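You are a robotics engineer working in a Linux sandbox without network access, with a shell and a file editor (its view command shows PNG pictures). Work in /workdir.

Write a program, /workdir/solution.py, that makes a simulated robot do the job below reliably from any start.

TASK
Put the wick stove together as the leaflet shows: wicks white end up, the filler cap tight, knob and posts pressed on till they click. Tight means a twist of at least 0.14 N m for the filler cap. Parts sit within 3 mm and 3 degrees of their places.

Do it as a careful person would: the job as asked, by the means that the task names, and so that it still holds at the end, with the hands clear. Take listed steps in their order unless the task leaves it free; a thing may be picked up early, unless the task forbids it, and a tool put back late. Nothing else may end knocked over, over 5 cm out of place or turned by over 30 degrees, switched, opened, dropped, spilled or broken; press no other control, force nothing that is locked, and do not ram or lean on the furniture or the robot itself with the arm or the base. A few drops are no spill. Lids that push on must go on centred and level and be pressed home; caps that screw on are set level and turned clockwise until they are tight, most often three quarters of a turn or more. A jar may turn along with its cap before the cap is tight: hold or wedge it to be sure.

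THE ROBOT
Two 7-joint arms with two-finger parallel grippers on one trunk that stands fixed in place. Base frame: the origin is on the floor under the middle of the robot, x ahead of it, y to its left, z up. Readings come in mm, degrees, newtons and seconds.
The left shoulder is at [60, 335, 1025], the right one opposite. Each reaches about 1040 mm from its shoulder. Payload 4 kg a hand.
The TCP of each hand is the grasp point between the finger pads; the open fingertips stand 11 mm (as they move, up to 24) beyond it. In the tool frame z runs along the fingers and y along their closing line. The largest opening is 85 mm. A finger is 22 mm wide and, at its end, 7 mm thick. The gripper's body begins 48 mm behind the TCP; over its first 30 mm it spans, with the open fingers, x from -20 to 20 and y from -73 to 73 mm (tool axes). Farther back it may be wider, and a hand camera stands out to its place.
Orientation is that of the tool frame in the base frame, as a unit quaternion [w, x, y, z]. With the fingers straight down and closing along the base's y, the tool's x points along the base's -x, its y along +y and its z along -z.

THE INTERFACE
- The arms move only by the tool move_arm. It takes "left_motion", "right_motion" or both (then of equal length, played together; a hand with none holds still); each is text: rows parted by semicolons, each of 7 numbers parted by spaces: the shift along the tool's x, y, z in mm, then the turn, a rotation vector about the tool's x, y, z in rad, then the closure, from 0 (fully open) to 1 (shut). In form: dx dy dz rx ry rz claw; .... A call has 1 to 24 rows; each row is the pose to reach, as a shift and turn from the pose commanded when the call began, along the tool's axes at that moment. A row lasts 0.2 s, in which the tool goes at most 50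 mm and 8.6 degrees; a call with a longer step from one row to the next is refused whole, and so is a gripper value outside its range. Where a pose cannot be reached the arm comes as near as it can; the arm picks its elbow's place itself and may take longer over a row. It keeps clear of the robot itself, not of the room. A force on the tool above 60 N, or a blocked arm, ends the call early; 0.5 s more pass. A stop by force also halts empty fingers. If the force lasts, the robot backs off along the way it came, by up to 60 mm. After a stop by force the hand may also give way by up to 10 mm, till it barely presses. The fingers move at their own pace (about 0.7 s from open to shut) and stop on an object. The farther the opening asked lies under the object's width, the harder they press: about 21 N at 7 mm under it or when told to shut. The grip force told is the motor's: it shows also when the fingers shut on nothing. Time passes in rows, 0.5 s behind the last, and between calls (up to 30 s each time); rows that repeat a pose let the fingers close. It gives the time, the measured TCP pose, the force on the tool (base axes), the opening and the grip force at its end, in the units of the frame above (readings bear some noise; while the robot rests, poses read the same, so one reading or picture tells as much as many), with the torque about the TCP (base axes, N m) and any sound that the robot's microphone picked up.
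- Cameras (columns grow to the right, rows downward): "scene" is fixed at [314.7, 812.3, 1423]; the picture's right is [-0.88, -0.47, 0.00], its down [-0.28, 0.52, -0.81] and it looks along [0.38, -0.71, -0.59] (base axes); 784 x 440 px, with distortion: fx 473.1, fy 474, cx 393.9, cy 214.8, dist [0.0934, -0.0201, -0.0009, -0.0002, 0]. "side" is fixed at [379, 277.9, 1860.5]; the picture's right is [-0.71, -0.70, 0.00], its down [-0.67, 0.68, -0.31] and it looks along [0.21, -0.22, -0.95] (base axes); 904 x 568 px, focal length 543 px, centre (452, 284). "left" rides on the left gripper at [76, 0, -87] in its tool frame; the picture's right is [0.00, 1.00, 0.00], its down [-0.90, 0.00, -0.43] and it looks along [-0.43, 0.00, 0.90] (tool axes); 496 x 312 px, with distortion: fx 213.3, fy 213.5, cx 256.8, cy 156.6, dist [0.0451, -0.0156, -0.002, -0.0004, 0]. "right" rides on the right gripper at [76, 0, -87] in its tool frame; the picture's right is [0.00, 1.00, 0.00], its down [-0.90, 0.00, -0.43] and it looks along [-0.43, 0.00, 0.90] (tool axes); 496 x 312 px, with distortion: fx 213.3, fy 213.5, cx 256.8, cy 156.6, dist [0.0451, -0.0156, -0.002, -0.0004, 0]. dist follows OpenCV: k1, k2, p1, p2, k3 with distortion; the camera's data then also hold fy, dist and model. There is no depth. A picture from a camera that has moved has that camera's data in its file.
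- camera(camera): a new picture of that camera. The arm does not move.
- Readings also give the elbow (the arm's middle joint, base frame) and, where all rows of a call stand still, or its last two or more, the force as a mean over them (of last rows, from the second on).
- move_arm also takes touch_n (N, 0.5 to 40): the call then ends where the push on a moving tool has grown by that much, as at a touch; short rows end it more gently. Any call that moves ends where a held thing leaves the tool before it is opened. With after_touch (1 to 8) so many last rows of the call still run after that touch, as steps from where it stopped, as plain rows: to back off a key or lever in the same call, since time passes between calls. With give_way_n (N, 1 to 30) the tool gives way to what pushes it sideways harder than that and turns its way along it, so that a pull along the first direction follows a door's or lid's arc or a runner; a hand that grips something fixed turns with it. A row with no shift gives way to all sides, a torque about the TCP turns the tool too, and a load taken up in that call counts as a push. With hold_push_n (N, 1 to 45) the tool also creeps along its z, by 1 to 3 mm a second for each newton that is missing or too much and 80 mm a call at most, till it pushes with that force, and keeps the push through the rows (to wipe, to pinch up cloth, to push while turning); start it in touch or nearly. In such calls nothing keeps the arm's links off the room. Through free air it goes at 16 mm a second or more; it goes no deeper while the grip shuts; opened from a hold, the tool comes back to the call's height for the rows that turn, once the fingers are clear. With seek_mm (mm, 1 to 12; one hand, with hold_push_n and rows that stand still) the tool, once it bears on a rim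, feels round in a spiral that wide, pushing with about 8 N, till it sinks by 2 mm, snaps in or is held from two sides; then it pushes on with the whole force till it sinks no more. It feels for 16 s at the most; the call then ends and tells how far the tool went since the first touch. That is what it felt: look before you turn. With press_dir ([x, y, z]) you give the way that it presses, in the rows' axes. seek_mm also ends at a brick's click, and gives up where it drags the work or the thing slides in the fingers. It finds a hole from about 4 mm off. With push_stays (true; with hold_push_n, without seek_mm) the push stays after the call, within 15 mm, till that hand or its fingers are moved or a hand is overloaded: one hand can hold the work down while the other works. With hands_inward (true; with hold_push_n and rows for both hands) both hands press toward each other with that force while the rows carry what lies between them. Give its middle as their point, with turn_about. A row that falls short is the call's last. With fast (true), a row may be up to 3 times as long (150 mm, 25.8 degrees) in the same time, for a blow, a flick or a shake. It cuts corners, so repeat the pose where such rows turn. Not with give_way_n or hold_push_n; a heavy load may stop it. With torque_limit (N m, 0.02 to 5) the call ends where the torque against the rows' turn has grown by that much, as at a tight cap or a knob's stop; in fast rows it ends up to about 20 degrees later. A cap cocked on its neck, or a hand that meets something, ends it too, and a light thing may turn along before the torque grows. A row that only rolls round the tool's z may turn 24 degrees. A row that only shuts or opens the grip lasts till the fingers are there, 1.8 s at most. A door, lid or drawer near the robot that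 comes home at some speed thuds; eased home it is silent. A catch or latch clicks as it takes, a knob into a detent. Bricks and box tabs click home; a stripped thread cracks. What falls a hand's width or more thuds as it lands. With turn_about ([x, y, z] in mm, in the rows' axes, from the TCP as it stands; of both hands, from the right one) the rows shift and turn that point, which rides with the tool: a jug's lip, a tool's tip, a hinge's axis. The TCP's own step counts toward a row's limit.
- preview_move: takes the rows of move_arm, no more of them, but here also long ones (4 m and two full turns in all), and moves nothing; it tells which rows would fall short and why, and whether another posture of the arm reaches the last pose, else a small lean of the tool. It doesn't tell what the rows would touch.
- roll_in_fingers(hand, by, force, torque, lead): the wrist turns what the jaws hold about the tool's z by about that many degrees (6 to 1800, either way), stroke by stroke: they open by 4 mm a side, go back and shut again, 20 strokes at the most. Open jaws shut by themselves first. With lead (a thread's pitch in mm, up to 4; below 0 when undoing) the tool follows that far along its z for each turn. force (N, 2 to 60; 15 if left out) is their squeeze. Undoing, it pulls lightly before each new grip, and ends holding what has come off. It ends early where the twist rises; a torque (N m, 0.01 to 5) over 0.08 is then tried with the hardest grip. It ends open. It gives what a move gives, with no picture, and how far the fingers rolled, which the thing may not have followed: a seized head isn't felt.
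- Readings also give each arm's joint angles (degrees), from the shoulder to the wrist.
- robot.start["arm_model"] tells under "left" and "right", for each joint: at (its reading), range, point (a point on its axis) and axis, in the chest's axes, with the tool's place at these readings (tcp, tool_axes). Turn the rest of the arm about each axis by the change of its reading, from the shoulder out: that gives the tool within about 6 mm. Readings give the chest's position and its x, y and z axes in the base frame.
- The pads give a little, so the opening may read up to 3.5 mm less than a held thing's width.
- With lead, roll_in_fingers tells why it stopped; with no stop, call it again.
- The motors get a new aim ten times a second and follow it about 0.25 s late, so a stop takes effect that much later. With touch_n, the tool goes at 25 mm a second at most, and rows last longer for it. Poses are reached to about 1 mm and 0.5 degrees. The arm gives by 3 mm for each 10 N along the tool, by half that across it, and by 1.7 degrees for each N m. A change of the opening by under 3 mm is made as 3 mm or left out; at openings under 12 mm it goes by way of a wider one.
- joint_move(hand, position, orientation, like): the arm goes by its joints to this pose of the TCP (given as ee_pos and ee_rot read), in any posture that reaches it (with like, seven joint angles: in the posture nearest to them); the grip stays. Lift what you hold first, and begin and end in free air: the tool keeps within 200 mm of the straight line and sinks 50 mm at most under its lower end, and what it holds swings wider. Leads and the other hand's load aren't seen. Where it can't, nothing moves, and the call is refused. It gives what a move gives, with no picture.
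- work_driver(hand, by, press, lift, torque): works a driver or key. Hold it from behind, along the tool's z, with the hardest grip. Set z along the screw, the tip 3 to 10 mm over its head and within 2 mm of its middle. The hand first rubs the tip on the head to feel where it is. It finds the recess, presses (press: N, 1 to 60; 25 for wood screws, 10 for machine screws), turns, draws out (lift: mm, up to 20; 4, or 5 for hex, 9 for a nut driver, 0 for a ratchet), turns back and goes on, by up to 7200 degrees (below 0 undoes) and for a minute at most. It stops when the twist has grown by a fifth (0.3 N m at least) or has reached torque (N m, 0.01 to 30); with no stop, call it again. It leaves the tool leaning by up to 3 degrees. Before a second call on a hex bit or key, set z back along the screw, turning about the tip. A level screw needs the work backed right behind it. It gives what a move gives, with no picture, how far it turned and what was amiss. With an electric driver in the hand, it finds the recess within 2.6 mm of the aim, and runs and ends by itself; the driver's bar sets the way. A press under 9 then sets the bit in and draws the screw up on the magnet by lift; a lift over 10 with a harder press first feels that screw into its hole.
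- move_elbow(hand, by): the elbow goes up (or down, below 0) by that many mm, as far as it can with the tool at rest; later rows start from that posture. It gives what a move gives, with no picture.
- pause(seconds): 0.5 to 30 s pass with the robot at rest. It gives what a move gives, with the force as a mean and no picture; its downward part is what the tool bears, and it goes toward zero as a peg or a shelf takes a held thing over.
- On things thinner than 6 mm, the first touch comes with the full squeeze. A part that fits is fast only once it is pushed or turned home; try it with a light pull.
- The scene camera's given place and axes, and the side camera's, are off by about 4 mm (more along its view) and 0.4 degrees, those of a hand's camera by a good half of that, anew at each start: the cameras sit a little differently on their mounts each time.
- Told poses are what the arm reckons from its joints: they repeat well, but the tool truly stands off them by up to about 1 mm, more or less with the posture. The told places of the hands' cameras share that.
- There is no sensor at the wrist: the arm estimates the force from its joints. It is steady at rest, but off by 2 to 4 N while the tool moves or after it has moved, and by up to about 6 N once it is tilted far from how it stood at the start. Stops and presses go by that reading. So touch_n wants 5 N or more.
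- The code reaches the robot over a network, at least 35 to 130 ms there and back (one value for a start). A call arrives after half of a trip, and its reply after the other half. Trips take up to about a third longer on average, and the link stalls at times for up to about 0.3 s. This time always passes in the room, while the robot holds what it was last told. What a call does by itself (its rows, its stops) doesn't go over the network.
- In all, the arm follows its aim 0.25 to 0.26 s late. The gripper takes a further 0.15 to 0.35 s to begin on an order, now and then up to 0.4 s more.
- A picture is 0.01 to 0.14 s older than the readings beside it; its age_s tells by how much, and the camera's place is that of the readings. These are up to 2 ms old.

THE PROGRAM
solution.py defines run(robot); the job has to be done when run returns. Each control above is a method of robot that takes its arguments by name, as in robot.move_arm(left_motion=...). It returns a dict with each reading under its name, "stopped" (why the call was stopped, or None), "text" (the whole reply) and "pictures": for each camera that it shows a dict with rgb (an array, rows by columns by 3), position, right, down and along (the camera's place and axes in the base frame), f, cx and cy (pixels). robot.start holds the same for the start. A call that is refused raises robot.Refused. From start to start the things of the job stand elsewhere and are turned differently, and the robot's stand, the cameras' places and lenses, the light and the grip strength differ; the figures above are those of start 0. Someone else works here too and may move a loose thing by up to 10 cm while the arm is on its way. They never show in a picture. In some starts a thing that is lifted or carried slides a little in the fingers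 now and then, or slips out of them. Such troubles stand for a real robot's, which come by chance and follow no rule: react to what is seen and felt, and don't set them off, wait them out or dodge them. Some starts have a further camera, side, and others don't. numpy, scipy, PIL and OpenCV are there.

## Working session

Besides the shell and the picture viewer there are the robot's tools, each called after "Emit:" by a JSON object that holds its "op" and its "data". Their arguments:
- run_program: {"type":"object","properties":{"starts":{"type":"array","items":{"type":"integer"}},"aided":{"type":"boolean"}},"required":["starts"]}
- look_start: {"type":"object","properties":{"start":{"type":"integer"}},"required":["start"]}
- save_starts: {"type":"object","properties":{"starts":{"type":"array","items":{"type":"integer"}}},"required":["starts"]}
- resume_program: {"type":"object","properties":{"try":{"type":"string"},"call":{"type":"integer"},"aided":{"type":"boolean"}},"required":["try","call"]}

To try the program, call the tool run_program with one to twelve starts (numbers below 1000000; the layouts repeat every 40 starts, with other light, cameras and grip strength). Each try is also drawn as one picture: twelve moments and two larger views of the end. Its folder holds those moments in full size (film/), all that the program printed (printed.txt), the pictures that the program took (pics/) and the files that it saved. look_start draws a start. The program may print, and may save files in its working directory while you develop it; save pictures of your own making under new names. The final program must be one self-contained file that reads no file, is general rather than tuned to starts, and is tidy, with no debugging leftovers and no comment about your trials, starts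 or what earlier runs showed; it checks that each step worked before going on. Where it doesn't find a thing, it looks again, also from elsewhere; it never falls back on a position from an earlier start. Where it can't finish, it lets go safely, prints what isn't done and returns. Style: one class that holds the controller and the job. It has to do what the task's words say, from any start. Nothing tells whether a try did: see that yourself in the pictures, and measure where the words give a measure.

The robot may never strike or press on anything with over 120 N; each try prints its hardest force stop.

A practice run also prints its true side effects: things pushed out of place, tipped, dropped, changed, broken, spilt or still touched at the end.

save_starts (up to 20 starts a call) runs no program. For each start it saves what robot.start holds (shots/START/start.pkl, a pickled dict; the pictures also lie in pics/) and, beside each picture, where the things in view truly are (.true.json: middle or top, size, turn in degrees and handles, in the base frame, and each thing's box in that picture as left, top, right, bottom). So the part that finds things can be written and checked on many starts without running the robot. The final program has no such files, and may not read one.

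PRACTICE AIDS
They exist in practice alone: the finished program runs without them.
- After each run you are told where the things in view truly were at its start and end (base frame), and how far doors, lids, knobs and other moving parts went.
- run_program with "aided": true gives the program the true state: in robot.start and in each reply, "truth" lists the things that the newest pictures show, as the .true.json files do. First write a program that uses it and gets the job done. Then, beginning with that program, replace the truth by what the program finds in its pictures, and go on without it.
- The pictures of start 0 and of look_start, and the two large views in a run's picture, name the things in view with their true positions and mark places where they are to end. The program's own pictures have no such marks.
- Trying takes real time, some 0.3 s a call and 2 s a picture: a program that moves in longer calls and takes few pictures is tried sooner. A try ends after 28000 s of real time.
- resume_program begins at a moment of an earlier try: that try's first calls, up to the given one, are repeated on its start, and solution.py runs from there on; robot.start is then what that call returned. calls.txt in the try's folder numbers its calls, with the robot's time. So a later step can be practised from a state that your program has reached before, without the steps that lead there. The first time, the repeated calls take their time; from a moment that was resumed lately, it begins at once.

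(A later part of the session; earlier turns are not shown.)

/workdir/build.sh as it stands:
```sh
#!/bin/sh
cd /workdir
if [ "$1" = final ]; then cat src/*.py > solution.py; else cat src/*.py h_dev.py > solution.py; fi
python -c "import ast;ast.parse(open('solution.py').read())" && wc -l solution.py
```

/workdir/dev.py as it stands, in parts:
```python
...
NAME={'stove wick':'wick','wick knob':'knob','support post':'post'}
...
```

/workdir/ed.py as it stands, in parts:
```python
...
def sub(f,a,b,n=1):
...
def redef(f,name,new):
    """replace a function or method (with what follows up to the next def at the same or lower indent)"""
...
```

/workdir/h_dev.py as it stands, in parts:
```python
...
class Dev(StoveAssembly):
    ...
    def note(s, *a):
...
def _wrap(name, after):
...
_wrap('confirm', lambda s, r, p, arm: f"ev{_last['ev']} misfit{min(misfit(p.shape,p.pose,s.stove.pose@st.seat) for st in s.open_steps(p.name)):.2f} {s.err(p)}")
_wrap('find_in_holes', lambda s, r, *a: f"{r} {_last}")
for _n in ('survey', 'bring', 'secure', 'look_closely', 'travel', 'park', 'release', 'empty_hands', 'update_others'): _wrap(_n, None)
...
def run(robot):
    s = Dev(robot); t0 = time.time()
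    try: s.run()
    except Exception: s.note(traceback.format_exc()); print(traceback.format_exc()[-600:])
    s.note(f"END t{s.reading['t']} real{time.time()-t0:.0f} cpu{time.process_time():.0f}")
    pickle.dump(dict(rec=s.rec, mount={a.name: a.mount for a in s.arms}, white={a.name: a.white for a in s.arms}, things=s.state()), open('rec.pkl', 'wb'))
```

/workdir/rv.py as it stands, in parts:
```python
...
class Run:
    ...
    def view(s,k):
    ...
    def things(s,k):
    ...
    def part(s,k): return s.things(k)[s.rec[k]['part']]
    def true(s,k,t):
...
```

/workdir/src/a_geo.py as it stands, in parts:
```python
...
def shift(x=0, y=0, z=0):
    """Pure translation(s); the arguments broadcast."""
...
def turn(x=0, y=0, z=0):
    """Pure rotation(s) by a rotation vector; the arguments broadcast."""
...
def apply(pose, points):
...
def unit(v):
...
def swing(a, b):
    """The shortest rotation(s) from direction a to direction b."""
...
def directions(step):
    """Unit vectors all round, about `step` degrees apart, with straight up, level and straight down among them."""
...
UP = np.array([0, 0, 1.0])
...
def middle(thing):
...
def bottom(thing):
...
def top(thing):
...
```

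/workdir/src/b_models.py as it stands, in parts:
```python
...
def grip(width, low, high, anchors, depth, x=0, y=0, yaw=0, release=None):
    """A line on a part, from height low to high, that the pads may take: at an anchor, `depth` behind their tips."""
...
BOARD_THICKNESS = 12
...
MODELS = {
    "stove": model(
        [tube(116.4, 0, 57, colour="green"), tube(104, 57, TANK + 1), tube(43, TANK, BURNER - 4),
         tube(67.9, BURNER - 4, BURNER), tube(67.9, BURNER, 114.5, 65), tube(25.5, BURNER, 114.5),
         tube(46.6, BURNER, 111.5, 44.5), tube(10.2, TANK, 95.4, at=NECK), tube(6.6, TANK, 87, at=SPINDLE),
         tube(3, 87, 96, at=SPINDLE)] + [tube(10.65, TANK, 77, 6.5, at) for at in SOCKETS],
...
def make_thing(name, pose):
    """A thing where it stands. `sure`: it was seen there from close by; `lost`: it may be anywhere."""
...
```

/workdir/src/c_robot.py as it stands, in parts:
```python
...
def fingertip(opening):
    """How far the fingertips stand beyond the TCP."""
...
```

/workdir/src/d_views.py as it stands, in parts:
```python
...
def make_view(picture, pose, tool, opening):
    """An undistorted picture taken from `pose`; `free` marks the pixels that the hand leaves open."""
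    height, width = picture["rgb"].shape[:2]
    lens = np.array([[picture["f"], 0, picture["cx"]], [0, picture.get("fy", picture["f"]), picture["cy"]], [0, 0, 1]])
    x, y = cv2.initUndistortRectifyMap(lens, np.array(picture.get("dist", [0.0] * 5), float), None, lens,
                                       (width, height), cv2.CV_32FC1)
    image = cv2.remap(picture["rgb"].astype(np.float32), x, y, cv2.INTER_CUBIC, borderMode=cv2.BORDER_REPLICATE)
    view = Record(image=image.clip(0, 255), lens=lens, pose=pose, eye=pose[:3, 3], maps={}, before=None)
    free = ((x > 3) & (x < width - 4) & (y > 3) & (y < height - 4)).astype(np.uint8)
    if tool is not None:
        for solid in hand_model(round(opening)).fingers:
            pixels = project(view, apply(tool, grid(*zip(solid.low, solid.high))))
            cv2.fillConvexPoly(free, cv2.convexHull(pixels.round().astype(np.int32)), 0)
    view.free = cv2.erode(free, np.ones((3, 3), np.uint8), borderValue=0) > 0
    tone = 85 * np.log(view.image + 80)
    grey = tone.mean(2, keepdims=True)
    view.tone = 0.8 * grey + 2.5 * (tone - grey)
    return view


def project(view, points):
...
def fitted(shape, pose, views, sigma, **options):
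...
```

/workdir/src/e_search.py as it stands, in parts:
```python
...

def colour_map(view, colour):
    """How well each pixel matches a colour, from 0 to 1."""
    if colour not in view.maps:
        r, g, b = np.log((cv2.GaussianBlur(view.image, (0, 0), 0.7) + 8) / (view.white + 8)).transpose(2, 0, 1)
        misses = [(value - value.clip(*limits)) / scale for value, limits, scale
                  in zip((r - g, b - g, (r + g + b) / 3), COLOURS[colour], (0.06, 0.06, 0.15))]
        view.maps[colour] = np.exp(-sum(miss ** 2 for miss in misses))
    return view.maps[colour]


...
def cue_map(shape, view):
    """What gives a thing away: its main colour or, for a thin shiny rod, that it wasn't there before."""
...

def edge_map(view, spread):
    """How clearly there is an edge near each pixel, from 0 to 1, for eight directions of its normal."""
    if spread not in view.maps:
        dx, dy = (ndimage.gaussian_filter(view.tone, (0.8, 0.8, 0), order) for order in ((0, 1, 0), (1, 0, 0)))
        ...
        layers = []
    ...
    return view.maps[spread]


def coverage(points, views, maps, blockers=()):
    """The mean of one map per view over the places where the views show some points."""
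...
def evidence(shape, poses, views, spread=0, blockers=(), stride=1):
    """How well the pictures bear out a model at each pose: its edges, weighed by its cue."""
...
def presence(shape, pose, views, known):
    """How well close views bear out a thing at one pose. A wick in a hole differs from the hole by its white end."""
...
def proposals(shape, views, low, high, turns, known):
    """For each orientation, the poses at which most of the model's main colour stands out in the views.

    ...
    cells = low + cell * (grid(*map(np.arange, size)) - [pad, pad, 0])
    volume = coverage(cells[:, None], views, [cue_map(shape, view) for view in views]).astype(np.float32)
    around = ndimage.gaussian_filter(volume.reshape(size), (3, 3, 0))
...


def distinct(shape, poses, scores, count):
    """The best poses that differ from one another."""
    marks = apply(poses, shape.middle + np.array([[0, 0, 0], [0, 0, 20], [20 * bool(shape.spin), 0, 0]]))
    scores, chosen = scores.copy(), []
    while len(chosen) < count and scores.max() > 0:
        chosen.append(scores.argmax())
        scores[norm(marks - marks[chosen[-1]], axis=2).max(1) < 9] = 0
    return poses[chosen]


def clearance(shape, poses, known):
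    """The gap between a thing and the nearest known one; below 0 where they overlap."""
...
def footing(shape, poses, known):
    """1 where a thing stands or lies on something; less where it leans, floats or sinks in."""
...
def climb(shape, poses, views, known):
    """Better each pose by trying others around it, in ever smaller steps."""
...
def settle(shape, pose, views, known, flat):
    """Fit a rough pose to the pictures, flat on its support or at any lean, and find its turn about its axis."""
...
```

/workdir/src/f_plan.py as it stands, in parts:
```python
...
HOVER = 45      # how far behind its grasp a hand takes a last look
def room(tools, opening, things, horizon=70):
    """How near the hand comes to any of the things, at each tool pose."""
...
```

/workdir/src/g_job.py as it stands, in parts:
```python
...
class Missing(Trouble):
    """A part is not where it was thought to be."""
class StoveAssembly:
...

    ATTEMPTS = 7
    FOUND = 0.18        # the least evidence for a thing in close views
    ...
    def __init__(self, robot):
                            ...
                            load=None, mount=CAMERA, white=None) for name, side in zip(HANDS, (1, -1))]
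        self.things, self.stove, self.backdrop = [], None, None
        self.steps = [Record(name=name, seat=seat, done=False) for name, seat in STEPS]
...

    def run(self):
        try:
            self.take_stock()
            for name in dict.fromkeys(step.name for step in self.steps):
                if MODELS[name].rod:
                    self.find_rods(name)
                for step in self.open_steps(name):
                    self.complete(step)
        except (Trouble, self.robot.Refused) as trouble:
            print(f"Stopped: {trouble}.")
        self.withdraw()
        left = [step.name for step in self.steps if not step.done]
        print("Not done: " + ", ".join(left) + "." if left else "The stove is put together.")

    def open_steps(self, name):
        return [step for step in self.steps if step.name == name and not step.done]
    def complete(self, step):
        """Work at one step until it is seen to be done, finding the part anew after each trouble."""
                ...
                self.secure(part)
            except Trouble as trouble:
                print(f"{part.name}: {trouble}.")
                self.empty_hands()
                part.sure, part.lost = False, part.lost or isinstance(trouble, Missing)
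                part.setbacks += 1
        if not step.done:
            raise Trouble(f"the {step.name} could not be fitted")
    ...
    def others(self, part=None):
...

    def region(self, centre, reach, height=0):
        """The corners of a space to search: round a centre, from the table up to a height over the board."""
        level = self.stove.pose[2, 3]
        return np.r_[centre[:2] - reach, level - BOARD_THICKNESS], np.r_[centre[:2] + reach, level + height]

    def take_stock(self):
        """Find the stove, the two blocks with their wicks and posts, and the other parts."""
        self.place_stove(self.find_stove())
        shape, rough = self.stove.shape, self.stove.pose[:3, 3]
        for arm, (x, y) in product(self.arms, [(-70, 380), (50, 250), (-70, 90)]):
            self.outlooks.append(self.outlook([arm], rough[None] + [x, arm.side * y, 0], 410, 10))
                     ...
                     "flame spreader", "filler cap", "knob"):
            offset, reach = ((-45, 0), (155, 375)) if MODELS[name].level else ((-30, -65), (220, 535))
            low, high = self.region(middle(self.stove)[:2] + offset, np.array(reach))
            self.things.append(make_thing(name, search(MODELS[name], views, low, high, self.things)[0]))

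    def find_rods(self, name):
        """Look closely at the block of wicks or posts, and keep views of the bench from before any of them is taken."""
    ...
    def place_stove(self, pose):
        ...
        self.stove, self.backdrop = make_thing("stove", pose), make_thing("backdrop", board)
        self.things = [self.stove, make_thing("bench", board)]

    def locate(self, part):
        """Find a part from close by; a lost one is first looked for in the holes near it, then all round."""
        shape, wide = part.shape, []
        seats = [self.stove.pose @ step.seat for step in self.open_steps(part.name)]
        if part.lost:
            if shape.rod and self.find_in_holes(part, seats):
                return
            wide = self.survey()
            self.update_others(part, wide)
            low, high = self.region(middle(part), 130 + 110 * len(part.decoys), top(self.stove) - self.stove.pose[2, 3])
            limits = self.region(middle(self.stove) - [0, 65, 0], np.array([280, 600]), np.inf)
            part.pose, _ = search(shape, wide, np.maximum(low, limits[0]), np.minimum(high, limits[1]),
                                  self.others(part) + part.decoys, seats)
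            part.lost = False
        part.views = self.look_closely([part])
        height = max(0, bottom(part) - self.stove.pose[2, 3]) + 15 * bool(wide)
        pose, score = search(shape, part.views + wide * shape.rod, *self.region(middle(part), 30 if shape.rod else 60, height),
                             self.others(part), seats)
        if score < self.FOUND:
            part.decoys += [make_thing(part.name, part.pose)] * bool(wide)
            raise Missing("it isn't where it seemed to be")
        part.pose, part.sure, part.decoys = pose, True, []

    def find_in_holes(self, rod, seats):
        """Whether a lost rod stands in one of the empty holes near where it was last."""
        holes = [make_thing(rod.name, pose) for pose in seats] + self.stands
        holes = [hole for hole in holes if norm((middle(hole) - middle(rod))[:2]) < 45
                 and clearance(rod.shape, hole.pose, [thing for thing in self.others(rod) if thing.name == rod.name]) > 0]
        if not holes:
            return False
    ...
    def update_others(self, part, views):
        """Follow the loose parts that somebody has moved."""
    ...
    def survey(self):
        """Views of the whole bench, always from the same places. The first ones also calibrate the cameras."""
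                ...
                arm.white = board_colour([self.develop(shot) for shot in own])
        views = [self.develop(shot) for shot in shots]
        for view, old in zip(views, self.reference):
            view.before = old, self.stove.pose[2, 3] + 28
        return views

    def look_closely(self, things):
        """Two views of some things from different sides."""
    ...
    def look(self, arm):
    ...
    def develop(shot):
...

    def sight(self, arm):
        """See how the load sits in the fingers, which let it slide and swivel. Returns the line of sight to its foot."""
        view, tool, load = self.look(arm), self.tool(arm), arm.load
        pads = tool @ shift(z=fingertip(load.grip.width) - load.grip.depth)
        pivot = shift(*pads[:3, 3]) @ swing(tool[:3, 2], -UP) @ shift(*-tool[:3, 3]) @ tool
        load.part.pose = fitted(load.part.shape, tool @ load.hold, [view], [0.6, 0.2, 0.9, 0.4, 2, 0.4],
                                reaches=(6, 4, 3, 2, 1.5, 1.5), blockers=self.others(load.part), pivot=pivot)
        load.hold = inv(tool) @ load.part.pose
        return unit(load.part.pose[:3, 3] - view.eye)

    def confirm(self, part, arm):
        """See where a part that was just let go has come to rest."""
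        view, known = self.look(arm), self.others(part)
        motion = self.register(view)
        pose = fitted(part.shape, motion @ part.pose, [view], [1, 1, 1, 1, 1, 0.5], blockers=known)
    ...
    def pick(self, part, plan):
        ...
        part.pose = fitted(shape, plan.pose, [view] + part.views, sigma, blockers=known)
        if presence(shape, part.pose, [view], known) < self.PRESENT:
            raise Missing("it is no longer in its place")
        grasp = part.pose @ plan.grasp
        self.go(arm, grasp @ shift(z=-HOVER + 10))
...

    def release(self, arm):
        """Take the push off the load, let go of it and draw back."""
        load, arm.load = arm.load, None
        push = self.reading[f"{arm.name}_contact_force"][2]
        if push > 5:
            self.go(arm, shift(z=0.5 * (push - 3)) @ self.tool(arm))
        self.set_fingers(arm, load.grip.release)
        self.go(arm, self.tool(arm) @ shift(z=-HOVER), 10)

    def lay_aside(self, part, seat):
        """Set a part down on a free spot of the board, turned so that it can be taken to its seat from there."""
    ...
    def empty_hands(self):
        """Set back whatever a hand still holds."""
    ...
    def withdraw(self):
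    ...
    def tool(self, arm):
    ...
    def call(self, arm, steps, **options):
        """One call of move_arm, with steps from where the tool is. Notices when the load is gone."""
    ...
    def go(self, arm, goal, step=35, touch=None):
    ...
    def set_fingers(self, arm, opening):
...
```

```bash
cd /workdir; python - <<'E'
from ed import *
# ---- search: floor mask, explained pixels, spread of candidates, decoys as a penalty
sub('d_','maps={}, before=None)','maps={}, before=None,\n                  trust=1)')
sub('e_','view.maps[colour] = np.exp(-sum(miss ** 2 for miss in misses))','view.maps[colour] = view.trust * np.exp(-sum(miss ** 2 for miss in misses))')
sub('e_','''def colour_map(view, colour):''','''def shows_table(view, bench):
    """The pixels that have the table behind them rather than the room."""
    table = bench.shape.solids[-1]
    low, high = apply(bench.pose, np.array([table.low, table.high]))
    rows, columns = np.indices(view.free.shape)
    rays = np.dstack([columns, rows, 1 + 0 * rows]) @ (view.pose[:3, :3] @ inv(view.lens)).T
    spots = view.eye + rays * (view.eye[2] - high[2]) / np.maximum(-rays[..., 2:], 1e-3)
    return ((spots > low) & (spots < high))[..., :2].all(2)


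def colour_map(view, colour):''')
sub('e_','''def edge_map(view, spread):''','''def fresh_cue_map(shape, view, known):
    """The cue, played down where a known thing of the same colour accounts for it."""
    weight = np.ones(view.free.shape, np.float32)
    for thing in known:
        if thing.shape.colour == shape.colour and not (shape.rod or thing.shape.rod or thing.shape.level):
            pixels = project(view, apply(thing.pose, thing.shape.points)).clip(-5000, 5000)
            cv2.fillConvexPoly(weight, cv2.convexHull(pixels.astype(np.int32)), 0.5)
    return weight * cue_map(shape, view)


def edge_map(view, spread):''')
sub('e_','''    volume = coverage(cells[:, None], views, [cue_map(shape, view) for view in views]).astype(np.float32)''',
'''    views = [view for view in views if view.before or not shape.rod]
    volume = coverage(cells[:, None], views, [fresh_cue_map(shape, view, known) for view in views]).astype(np.float32)''')
redef('e_','distinct','''
def distinct(shape, poses, scores, count):
    """The best poses that differ from one another, not all in one place."""
    marks = apply(poses, shape.middle + np.array([[0, 0, 0], [0, 0, 20], [20 * bool(shape.spin), 0, 0]]))
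    scores, chosen = scores.copy(), []
    while len(chosen) < count and scores.max() > 0:
        chosen.append(scores.argmax())
        gaps = norm(marks - marks[chosen[-1]], axis=2)
        scores *= np.where(gaps.max(1) < 9, 0, np.where(gaps[:, 0] < 40, 0.94, 1))
    return poses[chosen]
''')
redef('e_','search','''
def search(shape, views, low, high, known, sockets=(), decoys=()):
    """The pose of a thing that the views bear out best, and how well they do.

    It rests on something in the region from low to high, or sits in one of the sockets.
    Decoys are places where it has been looked for in vain.
    """
    def likelihood(poses):
        misses = sum(norm(apply(poses, shape.middle[None])[:, 0] - decoy, axis=1) < 25 for decoy in decoys)
        return footing(shape, poses, known) * 0.7 ** misses

    axes = directions(15)
    axes = axes[axes[:, 2] > -0.1] if shape.reversible else axes
    turns = turn(z=np.arange(0, shape.spin, shape.spin / 36)) if shape.level else swing(UP, axes)
    poses = proposals(shape, views, np.array(low, float), np.array(high, float), turns, known)
    poses = distinct(shape, poses, evidence(shape, poses, views, 2, stride=2) * likelihood(poses) + 1e-6, 16)
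    poses = climb(shape, poses, views, known)
    poses = distinct(shape, poses, evidence(shape, poses, views, 1) * likelihood(poses) + 1e-6, 6)
    ways = [True] if shape.level else [True, False]
    poses = np.array([settle(shape, pose, views, known, flat) for pose in poses for flat in ways])
    scores = evidence(shape, poses, views, 0, known) * likelihood(poses) * np.resize(np.where(ways, 1, 0.95), len(poses))
    found = list(zip(poses, scores))
    for pose in sockets:
        pose = fitted(shape, pose, views, [1.5, 1.5, 2, 1, 1, 1], blockers=known)
        found.append((pose, 1.05 * evidence(shape, pose, views, 0, known)))
    return max(found, key=lambda pair: pair[1])
''')
E
cat > z5.py <<'E'
from rv import *
import sys,time
def stock(R,n=6):
    V=[R.view(k) for k in range(1,n+1)]; T=R.things(n+3)[:2]; S=T[0].pose[:3,3]
    for v in V: v.trust=np.where(shows_table(v,T[1]),1,0.4)
    truth=[u for k in range(1,n+1) for u in R.rec[k]['truth']]; out=''
    for name in ("wick rack", "post rack", "heat shield", "pan support", "outer chimney", "inner chimney","flame spreader", "filler cap", "knob"):
        sh=MODELS[name]; off,reach=((-45, 0), (155, 375)) if sh.level else ((-30, -65), (220, 535))
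        c=S[:2]+off; P,sc=search(sh,V,np.r_[c-reach,S[2]-12],np.r_[c+reach,S[2]],T); t=make_thing(name,P); T.append(t)
        u=[u for u in truth if NAME.get(u['name'],u['name'])==name]
        if u:
            X=apply(P,sh.points); e=norm((X.min(0)+X.max(0))/2-u[0]['centre']); out+=f" {name[:5]} {sc:.2f}/{e:.0f}"+('!!!' if e>15 else '')
        else: out+=f" {name[:5]} {sc:.2f}"
    return out
if __name__=='__main__':
  for tag in sys.argv[2:]:
    t0=time.time(); print(tag,stock(Run(tag),int(sys.argv[1])),f"{time.time()-t0:.0f}s",flush=True)
E
export OMP_NUM_THREADS=1; (python z5.py 6 019_start9 019_start0 019_start10 019_start13 018_start1 & python z5.py 6 019_start27 019_start19 019_start21 019_start5 018_start16; wait)
```

```text
019_start9  wick  0.45 post  0.32 heat  0.41/1 pan s 0.59/2 outer 0.25/7 inner 0.51/2 flame 0.61/1 fille 0.28/3 knob 0.48/2 38s
019_start27  wick  0.46 post  0.32 heat  0.42/1 pan s 0.57/1 outer 0.44/1 inner 0.32/2 flame 0.60/3 fille 0.50/1 knob 0.69/1 39s
019_start0  wick  0.48 post  0.30 heat  0.39/1 pan s 0.58/1 outer 0.41/2 inner 0.39/1 flame 0.59/1 fille 0.42/2 knob 0.68/2 36s
019_start19  wick  0.43 post  0.30 heat  0.34/2 pan s 0.59/1 outer 0.36/3 inner 0.41/2 flame 0.52/1 fille 0.50/1 knob 0.59/1 36s
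019_start10  wick  0.44 post  0.35 heat  0.44/2 pan s 0.45/2 outer 0.40/3 inner 0.46/1 flame 0.62/1 fille 0.45/1 knob 0.62/1 36s
019_start21  wick  0.48 post  0.38 heat  0.38/2 pan s 0.59/2 outer 0.37/1 inner 0.51/2 flame 0.61/3 fille 0.48/2 knob 0.66/1 37s
019_start13  wick  0.45 post  0.29 heat  0.36/2 pan s 0.60/1 outer 0.44/3 inner 0.39/2 flame 0.29/6 fille 0.45/4 knob 0.71/3 37s
019_start5  wick  0.44 post  0.34 heat  0.30/2 pan s 0.49/1 outer 0.40/1 inner 0.46/1 flame 0.56/2 fille 0.49/1 knob 0.36/3 36s
018_start1  wick  0.47 post  0.31 heat  0.42/2 pan s 0.59/1 outer 0.41/1 inner 0.54/2 flame 0.50/2 fille 0.50/2 knob 0.64/2 37s
018_start16  wick  0.43 post  0.29 heat  0.43/3 pan s 0.53/2 outer 0.43/2 inner 0.35/3 flame 0.55/3 fille 0.48/3 knob 0.61/3 36s
```

```bash
cd /workdir; cat > z6.py <<'E'
from rv import *
import sys
for tag in sys.argv[1:]:
    R=Run(tag)
    for k,r in R.rec.items():
        if r['why'][-1]!='sight' or MODELS[r['load'][0]].rod: continue
        name,hold,g=r['load']; sh=MODELS[name]; v=R.view(k); tool=r['tool']; T=R.things(k); known=[t for i,t in enumerate(T) if i!=r['part'] and not t.lost]
        pads=tool@shift(z=fingertip(g.width)-g.depth); pivot=shift(*pads[:3,3])@swing(tool[:3,2],-UP)@shift(*-tool[:3,3])@tool
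        u=R.true(k,T[r['part']]); out=f"{tag[4:]} {k} {name[:6]}"
        for d in (0,4,8):
            P=fitted(sh,shift(z=-d)@tool@hold,[v],[0.6,0.2,0.9,0.4,2,0.4],reaches=(6,4,3,2,1.5,1.5),blockers=known,pivot=pivot)
            X=apply(P,sh.points); e=(X.min(0)+X.max(0))/2-u['centre'] if u else np.zeros(3)
            out+=f" | {evidence(sh,P,[v],0,known):.2f} z{e[2]:.1f}"
        print(out)
E
python z6.py 019_start5 019_start0 019_start13 019_start19 019_start21 019_start10
```

```text
start5 12 knob | 0.09 z-0.5 | 0.09 z-4.1 | 0.09 z-7.5
start5 18 filler | 0.18 z1.6 | 0.19 z0.6 | 0.01 z-5.3
start5 66 inner  | 0.25 z-0.1 | 0.25 z-0.6 | 0.11 z-7.8
start5 72 flame  | 0.11 z6.6 | 0.15 z2.4 | 0.18 z0.0
start5 74 flame  | 0.09 z5.5 | 0.14 z1.3 | 0.12 z-1.6
start5 79 flame  | 0.18 z0.1 | 0.18 z-1.2 | 0.08 z-8.2
start5 85 outer  | 0.22 z0.2 | 0.23 z-0.4 | 0.14 z-5.9
start5 100 heat s | 0.31 z-1.2 | 0.31 z-2.0 | 0.27 z-3.6
start0 12 knob | 0.30 z-0.6 | 0.29 z-3.1 | 0.26 z-6.4
start0 18 filler | 0.07 z-1.8 | 0.07 z-4.6 | 0.07 z-8.3
start0 66 inner  | 0.22 z-0.6 | 0.22 z-1.2 | 0.17 z-6.4
start0 81 flame  | 0.20 z-0.1 | 0.21 z-2.8 | 0.16 z-6.8
start0 87 outer  | 0.21 z-0.1 | 0.19 z-2.4 | 0.11 z-7.8
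start0 93 heat s | 0.28 z-1.7 | 0.29 z-2.4 | 0.23 z-4.9
start0 121 pan su | 0.32 z0.4 | 0.24 z-2.9 | 0.23 z-3.8
start13 12 knob | 0.23 z0.8 | 0.24 z-1.1 | 0.04 z-7.1
start13 27 filler | 0.14 z2.0 | 0.18 z-1.2 | 0.17 z-3.6
start13 75 inner  | 0.26 z-0.3 | 0.28 z-0.9 | 0.16 z-5.6
start13 81 flame  | 0.25 z2.3 | 0.24 z-0.3 | 0.19 z-4.5
start13 87 outer  | 0.26 z0.4 | 0.26 z-0.8 | 0.17 z-6.0
start13 93 heat s | 0.29 z-0.1 | 0.30 z-1.0 | 0.27 z-2.7
start13 119 pan su | 0.29 z0.3 | 0.25 z-1.4 | 0.25 z-2.1
start19 12 knob | 0.13 z-0.3 | 0.13 z-2.1 | 0.04 z-8.6
start19 18 filler | 0.10 z-1.5 | 0.04 z-5.8 | 0.03 z-10.1
start19 66 inner  | 0.19 z2.6 | 0.20 z-0.6 | 0.19 z-2.5
start19 72 flame  | 0.23 z-0.3 | 0.22 z-3.1 | 0.17 z-7.4
start19 96 outer  | 0.24 z-1.7 | 0.20 z-4.3 | 0.14 z-8.9
start19 102 heat s | 0.27 z-1.7 | 0.26 z-2.6 | 0.24 z-4.4
start19 128 pan su | 0.33 z1.5 | 0.25 z-1.8 | 0.24 z-2.4
start21 12 knob | 0.16 z0.6 | 0.17 z-1.2 | 0.04 z-6.9
start21 18 filler | 0.11 z-0.3 | 0.12 z-2.7 | 0.02 z-6.8
start21 66 inner  | 0.20 z-0.3 | 0.16 z-3.0 | 0.19 z-9.0
start21 72 flame  | 0.27 z1.0 | 0.25 z-2.1 | 0.20 z-5.9
start21 78 outer  | 0.25 z-1.4 | 0.24 z-2.4 | 0.15 z-8.2
start21 84 heat s | 0.26 z-2.2 | 0.23 z-3.9 | 0.20 z-5.8
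start21 110 pan su | 0.30 z1.0 | 0.26 z-0.8 | 0.21 z-2.6
start10 12 knob | 0.19 z-0.0 | 0.17 z-1.7 | 0.03 z-8.6
start10 18 filler | 0.11 z-0.4 | 0.12 z-2.5 | 0.02 z-8.0
start10 66 inner  | 0.27 z0.9 | 0.26 z0.6 | 0.12 z-6.2
start10 72 flame  | 0.18 z2.2 | 0.16 z0.1 | 0.10 z-6.1
start10 78 outer  | 0.28 z0.3 | 0.29 z-0.5 | 0.16 z-4.3
start10 84 heat s | 0.27 z-0.3 | 0.27 z-1.0 | 0.20 z-2.7
start10 110 pan su | 0.25 z-0.5 | 0.21 z-2.0 | 0.14 z-6.4
```

```bash
cd /workdir; python - <<'E'
from ed import *
redef('g_','run','''
    def run(self):
        try:
            self.take_stock()
            for name in dict.fromkeys(step.name for step in self.steps):
                if MODELS[name].rod:
                    self.find_rods(name)
                for step in self.open_steps(name):
                    self.complete(step)
        except Exception as trouble:
            print(f"Stopped: {trouble}.")
        self.withdraw()
        left = [step.name for step in self.steps if not step.done]
        print("Not done: " + ", ".join(left) + "." if left else "The stove is put together.")
''')
sub('g_','''            except Trouble as trouble:
                print(f"{part.name}: {trouble}.")
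                self.empty_hands()
                part.sure, part.lost = False, part.lost or isinstance(trouble, Missing)
                part.setbacks += 1
''','''            except (Trouble, self.robot.Refused) as trouble:
                print(f"{part.name}: {trouble}.")
                self.empty_hands()
                part.setbacks += 1
                part.sure, part.lost = False, part.lost or isinstance(trouble, Missing) or part.setbacks % 3 == 0
''')
sub('g_','ATTEMPTS = 7','ATTEMPTS = 9')
sub('g_','[(-70, 380), (50, 250), (-70, 90)]','[(-70, 400), (100, 340), (100, 120), (-70, 110)]')
sub('g_','''            offset, reach = ((-45, 0), (155, 375)) if MODELS[name].level else ((-30, -65), (220, 535))
            low, high = self.region(middle(self.stove)[:2] + offset, np.array(reach))
            self.things.append(make_thing(name, search(MODELS[name], views, low, high, self.things)[0]))
''','''            shape = MODELS[name]
            region = self.region(middle(self.stove) - [45, 0, 0], (155, 375)) if shape.level else self.everywhere()
            self.things.append(make_thing(name, search(shape, views, *region, self.things)[0]))
''')
redef('g_','region','''
    def region(self, centre, reach, height=0):
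        """The corners of a space to search: on the table round a centre, and up to a height over the board."""
        x, y, level = self.stove.pose[:3, 3]
        low, high = np.clip([centre[:2] - reach, centre[:2] + reach], (x - 255, y - 650), (x + 220, y + 475))
        return np.r_[low, level - BOARD_THICKNESS], np.r_[high, level + height]

    def everywhere(self, height=0):
        return self.region(middle(self.stove), np.inf, height)
''')
sub('g_','''        self.things = [self.stove, make_thing("bench", board)]
''','''        self.bench = make_thing("bench", board)
        self.things = [self.stove, self.bench]
''')
sub('g_','self.things, self.stove, self.backdrop = [], None, None','self.things, self.stove, self.bench, self.backdrop = [], None, None, None')
redef('g_','locate','''
    def locate(self, part):
        """Find a part from close by. A lost one is first looked for in the holes near it, then all round."""
        shape, wide = part.shape, []
        seats = [self.stove.pose @ step.seat for step in self.open_steps(part.name)]
        if shape.rod and self.find_in_holes(part, seats):
            return
        if part.lost or shape.rod:
            wide = self.survey()
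            self.update_others(part, wide)
            regions = [self.region(middle(part), 130, top(self.stove) - self.stove.pose[2, 3])]
            regions += [self.everywhere(20)] * bool(part.decoys)
            part.pose, _ = max((search(shape, wide, *region, self.others(part), seats, part.decoys)
                                for region in regions), key=lambda pair: pair[1])
            part.lost = False
        part.views = self.look_closely([part])
        height = max(0, bottom(part) - self.stove.pose[2, 3]) + 15 * bool(wide)
        region = self.region(middle(part), 30 if shape.rod else 60, height)
        pose, score = search(shape, part.views + wide * shape.rod, *region, self.others(part), seats)
        self.require(part, score, self.FOUND, "it isn't where it seemed to be")
        part.pose, part.sure = pose, True

    @staticmethod
    def require(part, score, least, complaint):
        """Give a place up if too little speaks for the part there; the more often it was missed, the less will do."""
        if score < least * max(0.92 ** len(part.decoys), 0.7):
            part.decoys.append(middle(part))
            raise Missing(complaint)
''')
sub('g_','''        if presence(shape, part.pose, [view], known) < self.PRESENT:
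            raise Missing("it is no longer in its place")
''','''        self.require(part, presence(shape, part.pose, [view], known), self.PRESENT, "it is no longer in its place")
''')
sub('g_','''        views = [self.develop(shot) for shot in shots]
        for view, old in zip(views, self.reference):
''','''        views = [self.develop(shot) for shot in shots]
        for view in views:
            view.trust = np.where(shows_table(view, self.bench), 1, 0.4)
        for view, old in zip(views, self.reference):
''')
redef('g_','sight','''
    def sight(self, arm):
        """See how the load sits in the fingers, which let it slide and swivel. Returns the line of sight to its foot."""
        view, tool, load = self.look(arm), self.tool(arm), arm.load
        shape, known = load.part.shape, self.others(load.part)
        pads = tool @ shift(z=fingertip(load.grip.width) - load.grip.depth)
        pivot = shift(*pads[:3, 3]) @ swing(tool[:3, 2], -UP) @ shift(*-tool[:3, 3]) @ tool
        slides = np.array([0] if shape.rod else [0, 4, 8])
        poses = np.array([fitted(shape, pose, [view], [0.6, 0.2, 0.9, 0.4, 2, 0.4], reaches=(6, 4, 3, 2, 1.5, 1.5),
                                 blockers=known, pivot=pivot) for pose in shift(z=-slides) @ tool @ load.hold])
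        load.part.pose = poses[np.argmax(evidence(shape, poses, [view], 0, known) * (1 - slides / 34))]
        load.hold = inv(tool) @ load.part.pose
        return unit(load.part.pose[:3, 3] - view.eye)
''')
redef('g_','release','''
    def release(self, arm):
        """Take the push off the load, let go of it and draw back."""
        load, arm.load = arm.load, None
        push = self.reading[f"{arm.name}_contact_force"][2]
        if push > 5:
            self.call(arm, inv(self.tool(arm)) @ shift(z=[0.7 * (push - 3)] * 2) @ self.tool(arm))
        self.set_fingers(arm, load.grip.release)
        self.go(arm, self.tool(arm) @ shift(z=-HOVER), 10)
''')
sub('h_dev.py','''    try: s.run()
''','''    _w = s.withdraw
    try: s.run()
''')
sub('h_dev.py',"_wrap('find_in_holes'","""def _tb(name):
    g = getattr(Dev, name)
    def f(s, *a, **k):
        try: return g(s, *a, **k)
        except (Trouble, s.robot.Refused): raise
        except Exception: s.note(traceback.format_exc()); raise
    setattr(Dev, name, f)
for _n in ('complete', 'take_stock', 'find_rods'): _tb(_n)
_wrap('find_in_holes'""")
sub('h_dev.py',"    _w = s.withdraw\n","")
E
./build.sh; grep -n "np.inf, height\|everywhere" src/g_job.py
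```

```text
1629 solution.py
123:    def everywhere(self, height=0):
124:        return self.region(middle(self.stove), np.inf, height)
142:            region = self.region(middle(self.stove) - [45, 0, 0], (155, 375)) if shape.level else self.everywhere()
200:            regions += [self.everywhere(20)] * bool(part.decoys)
```

```bash
cd /workdir; python - <<'E'
from ed import *
sub('g_','(x + 220, y + 475)','(x + 205, y + 475)')
E
./build.sh
```

```text
1629 solution.py
```

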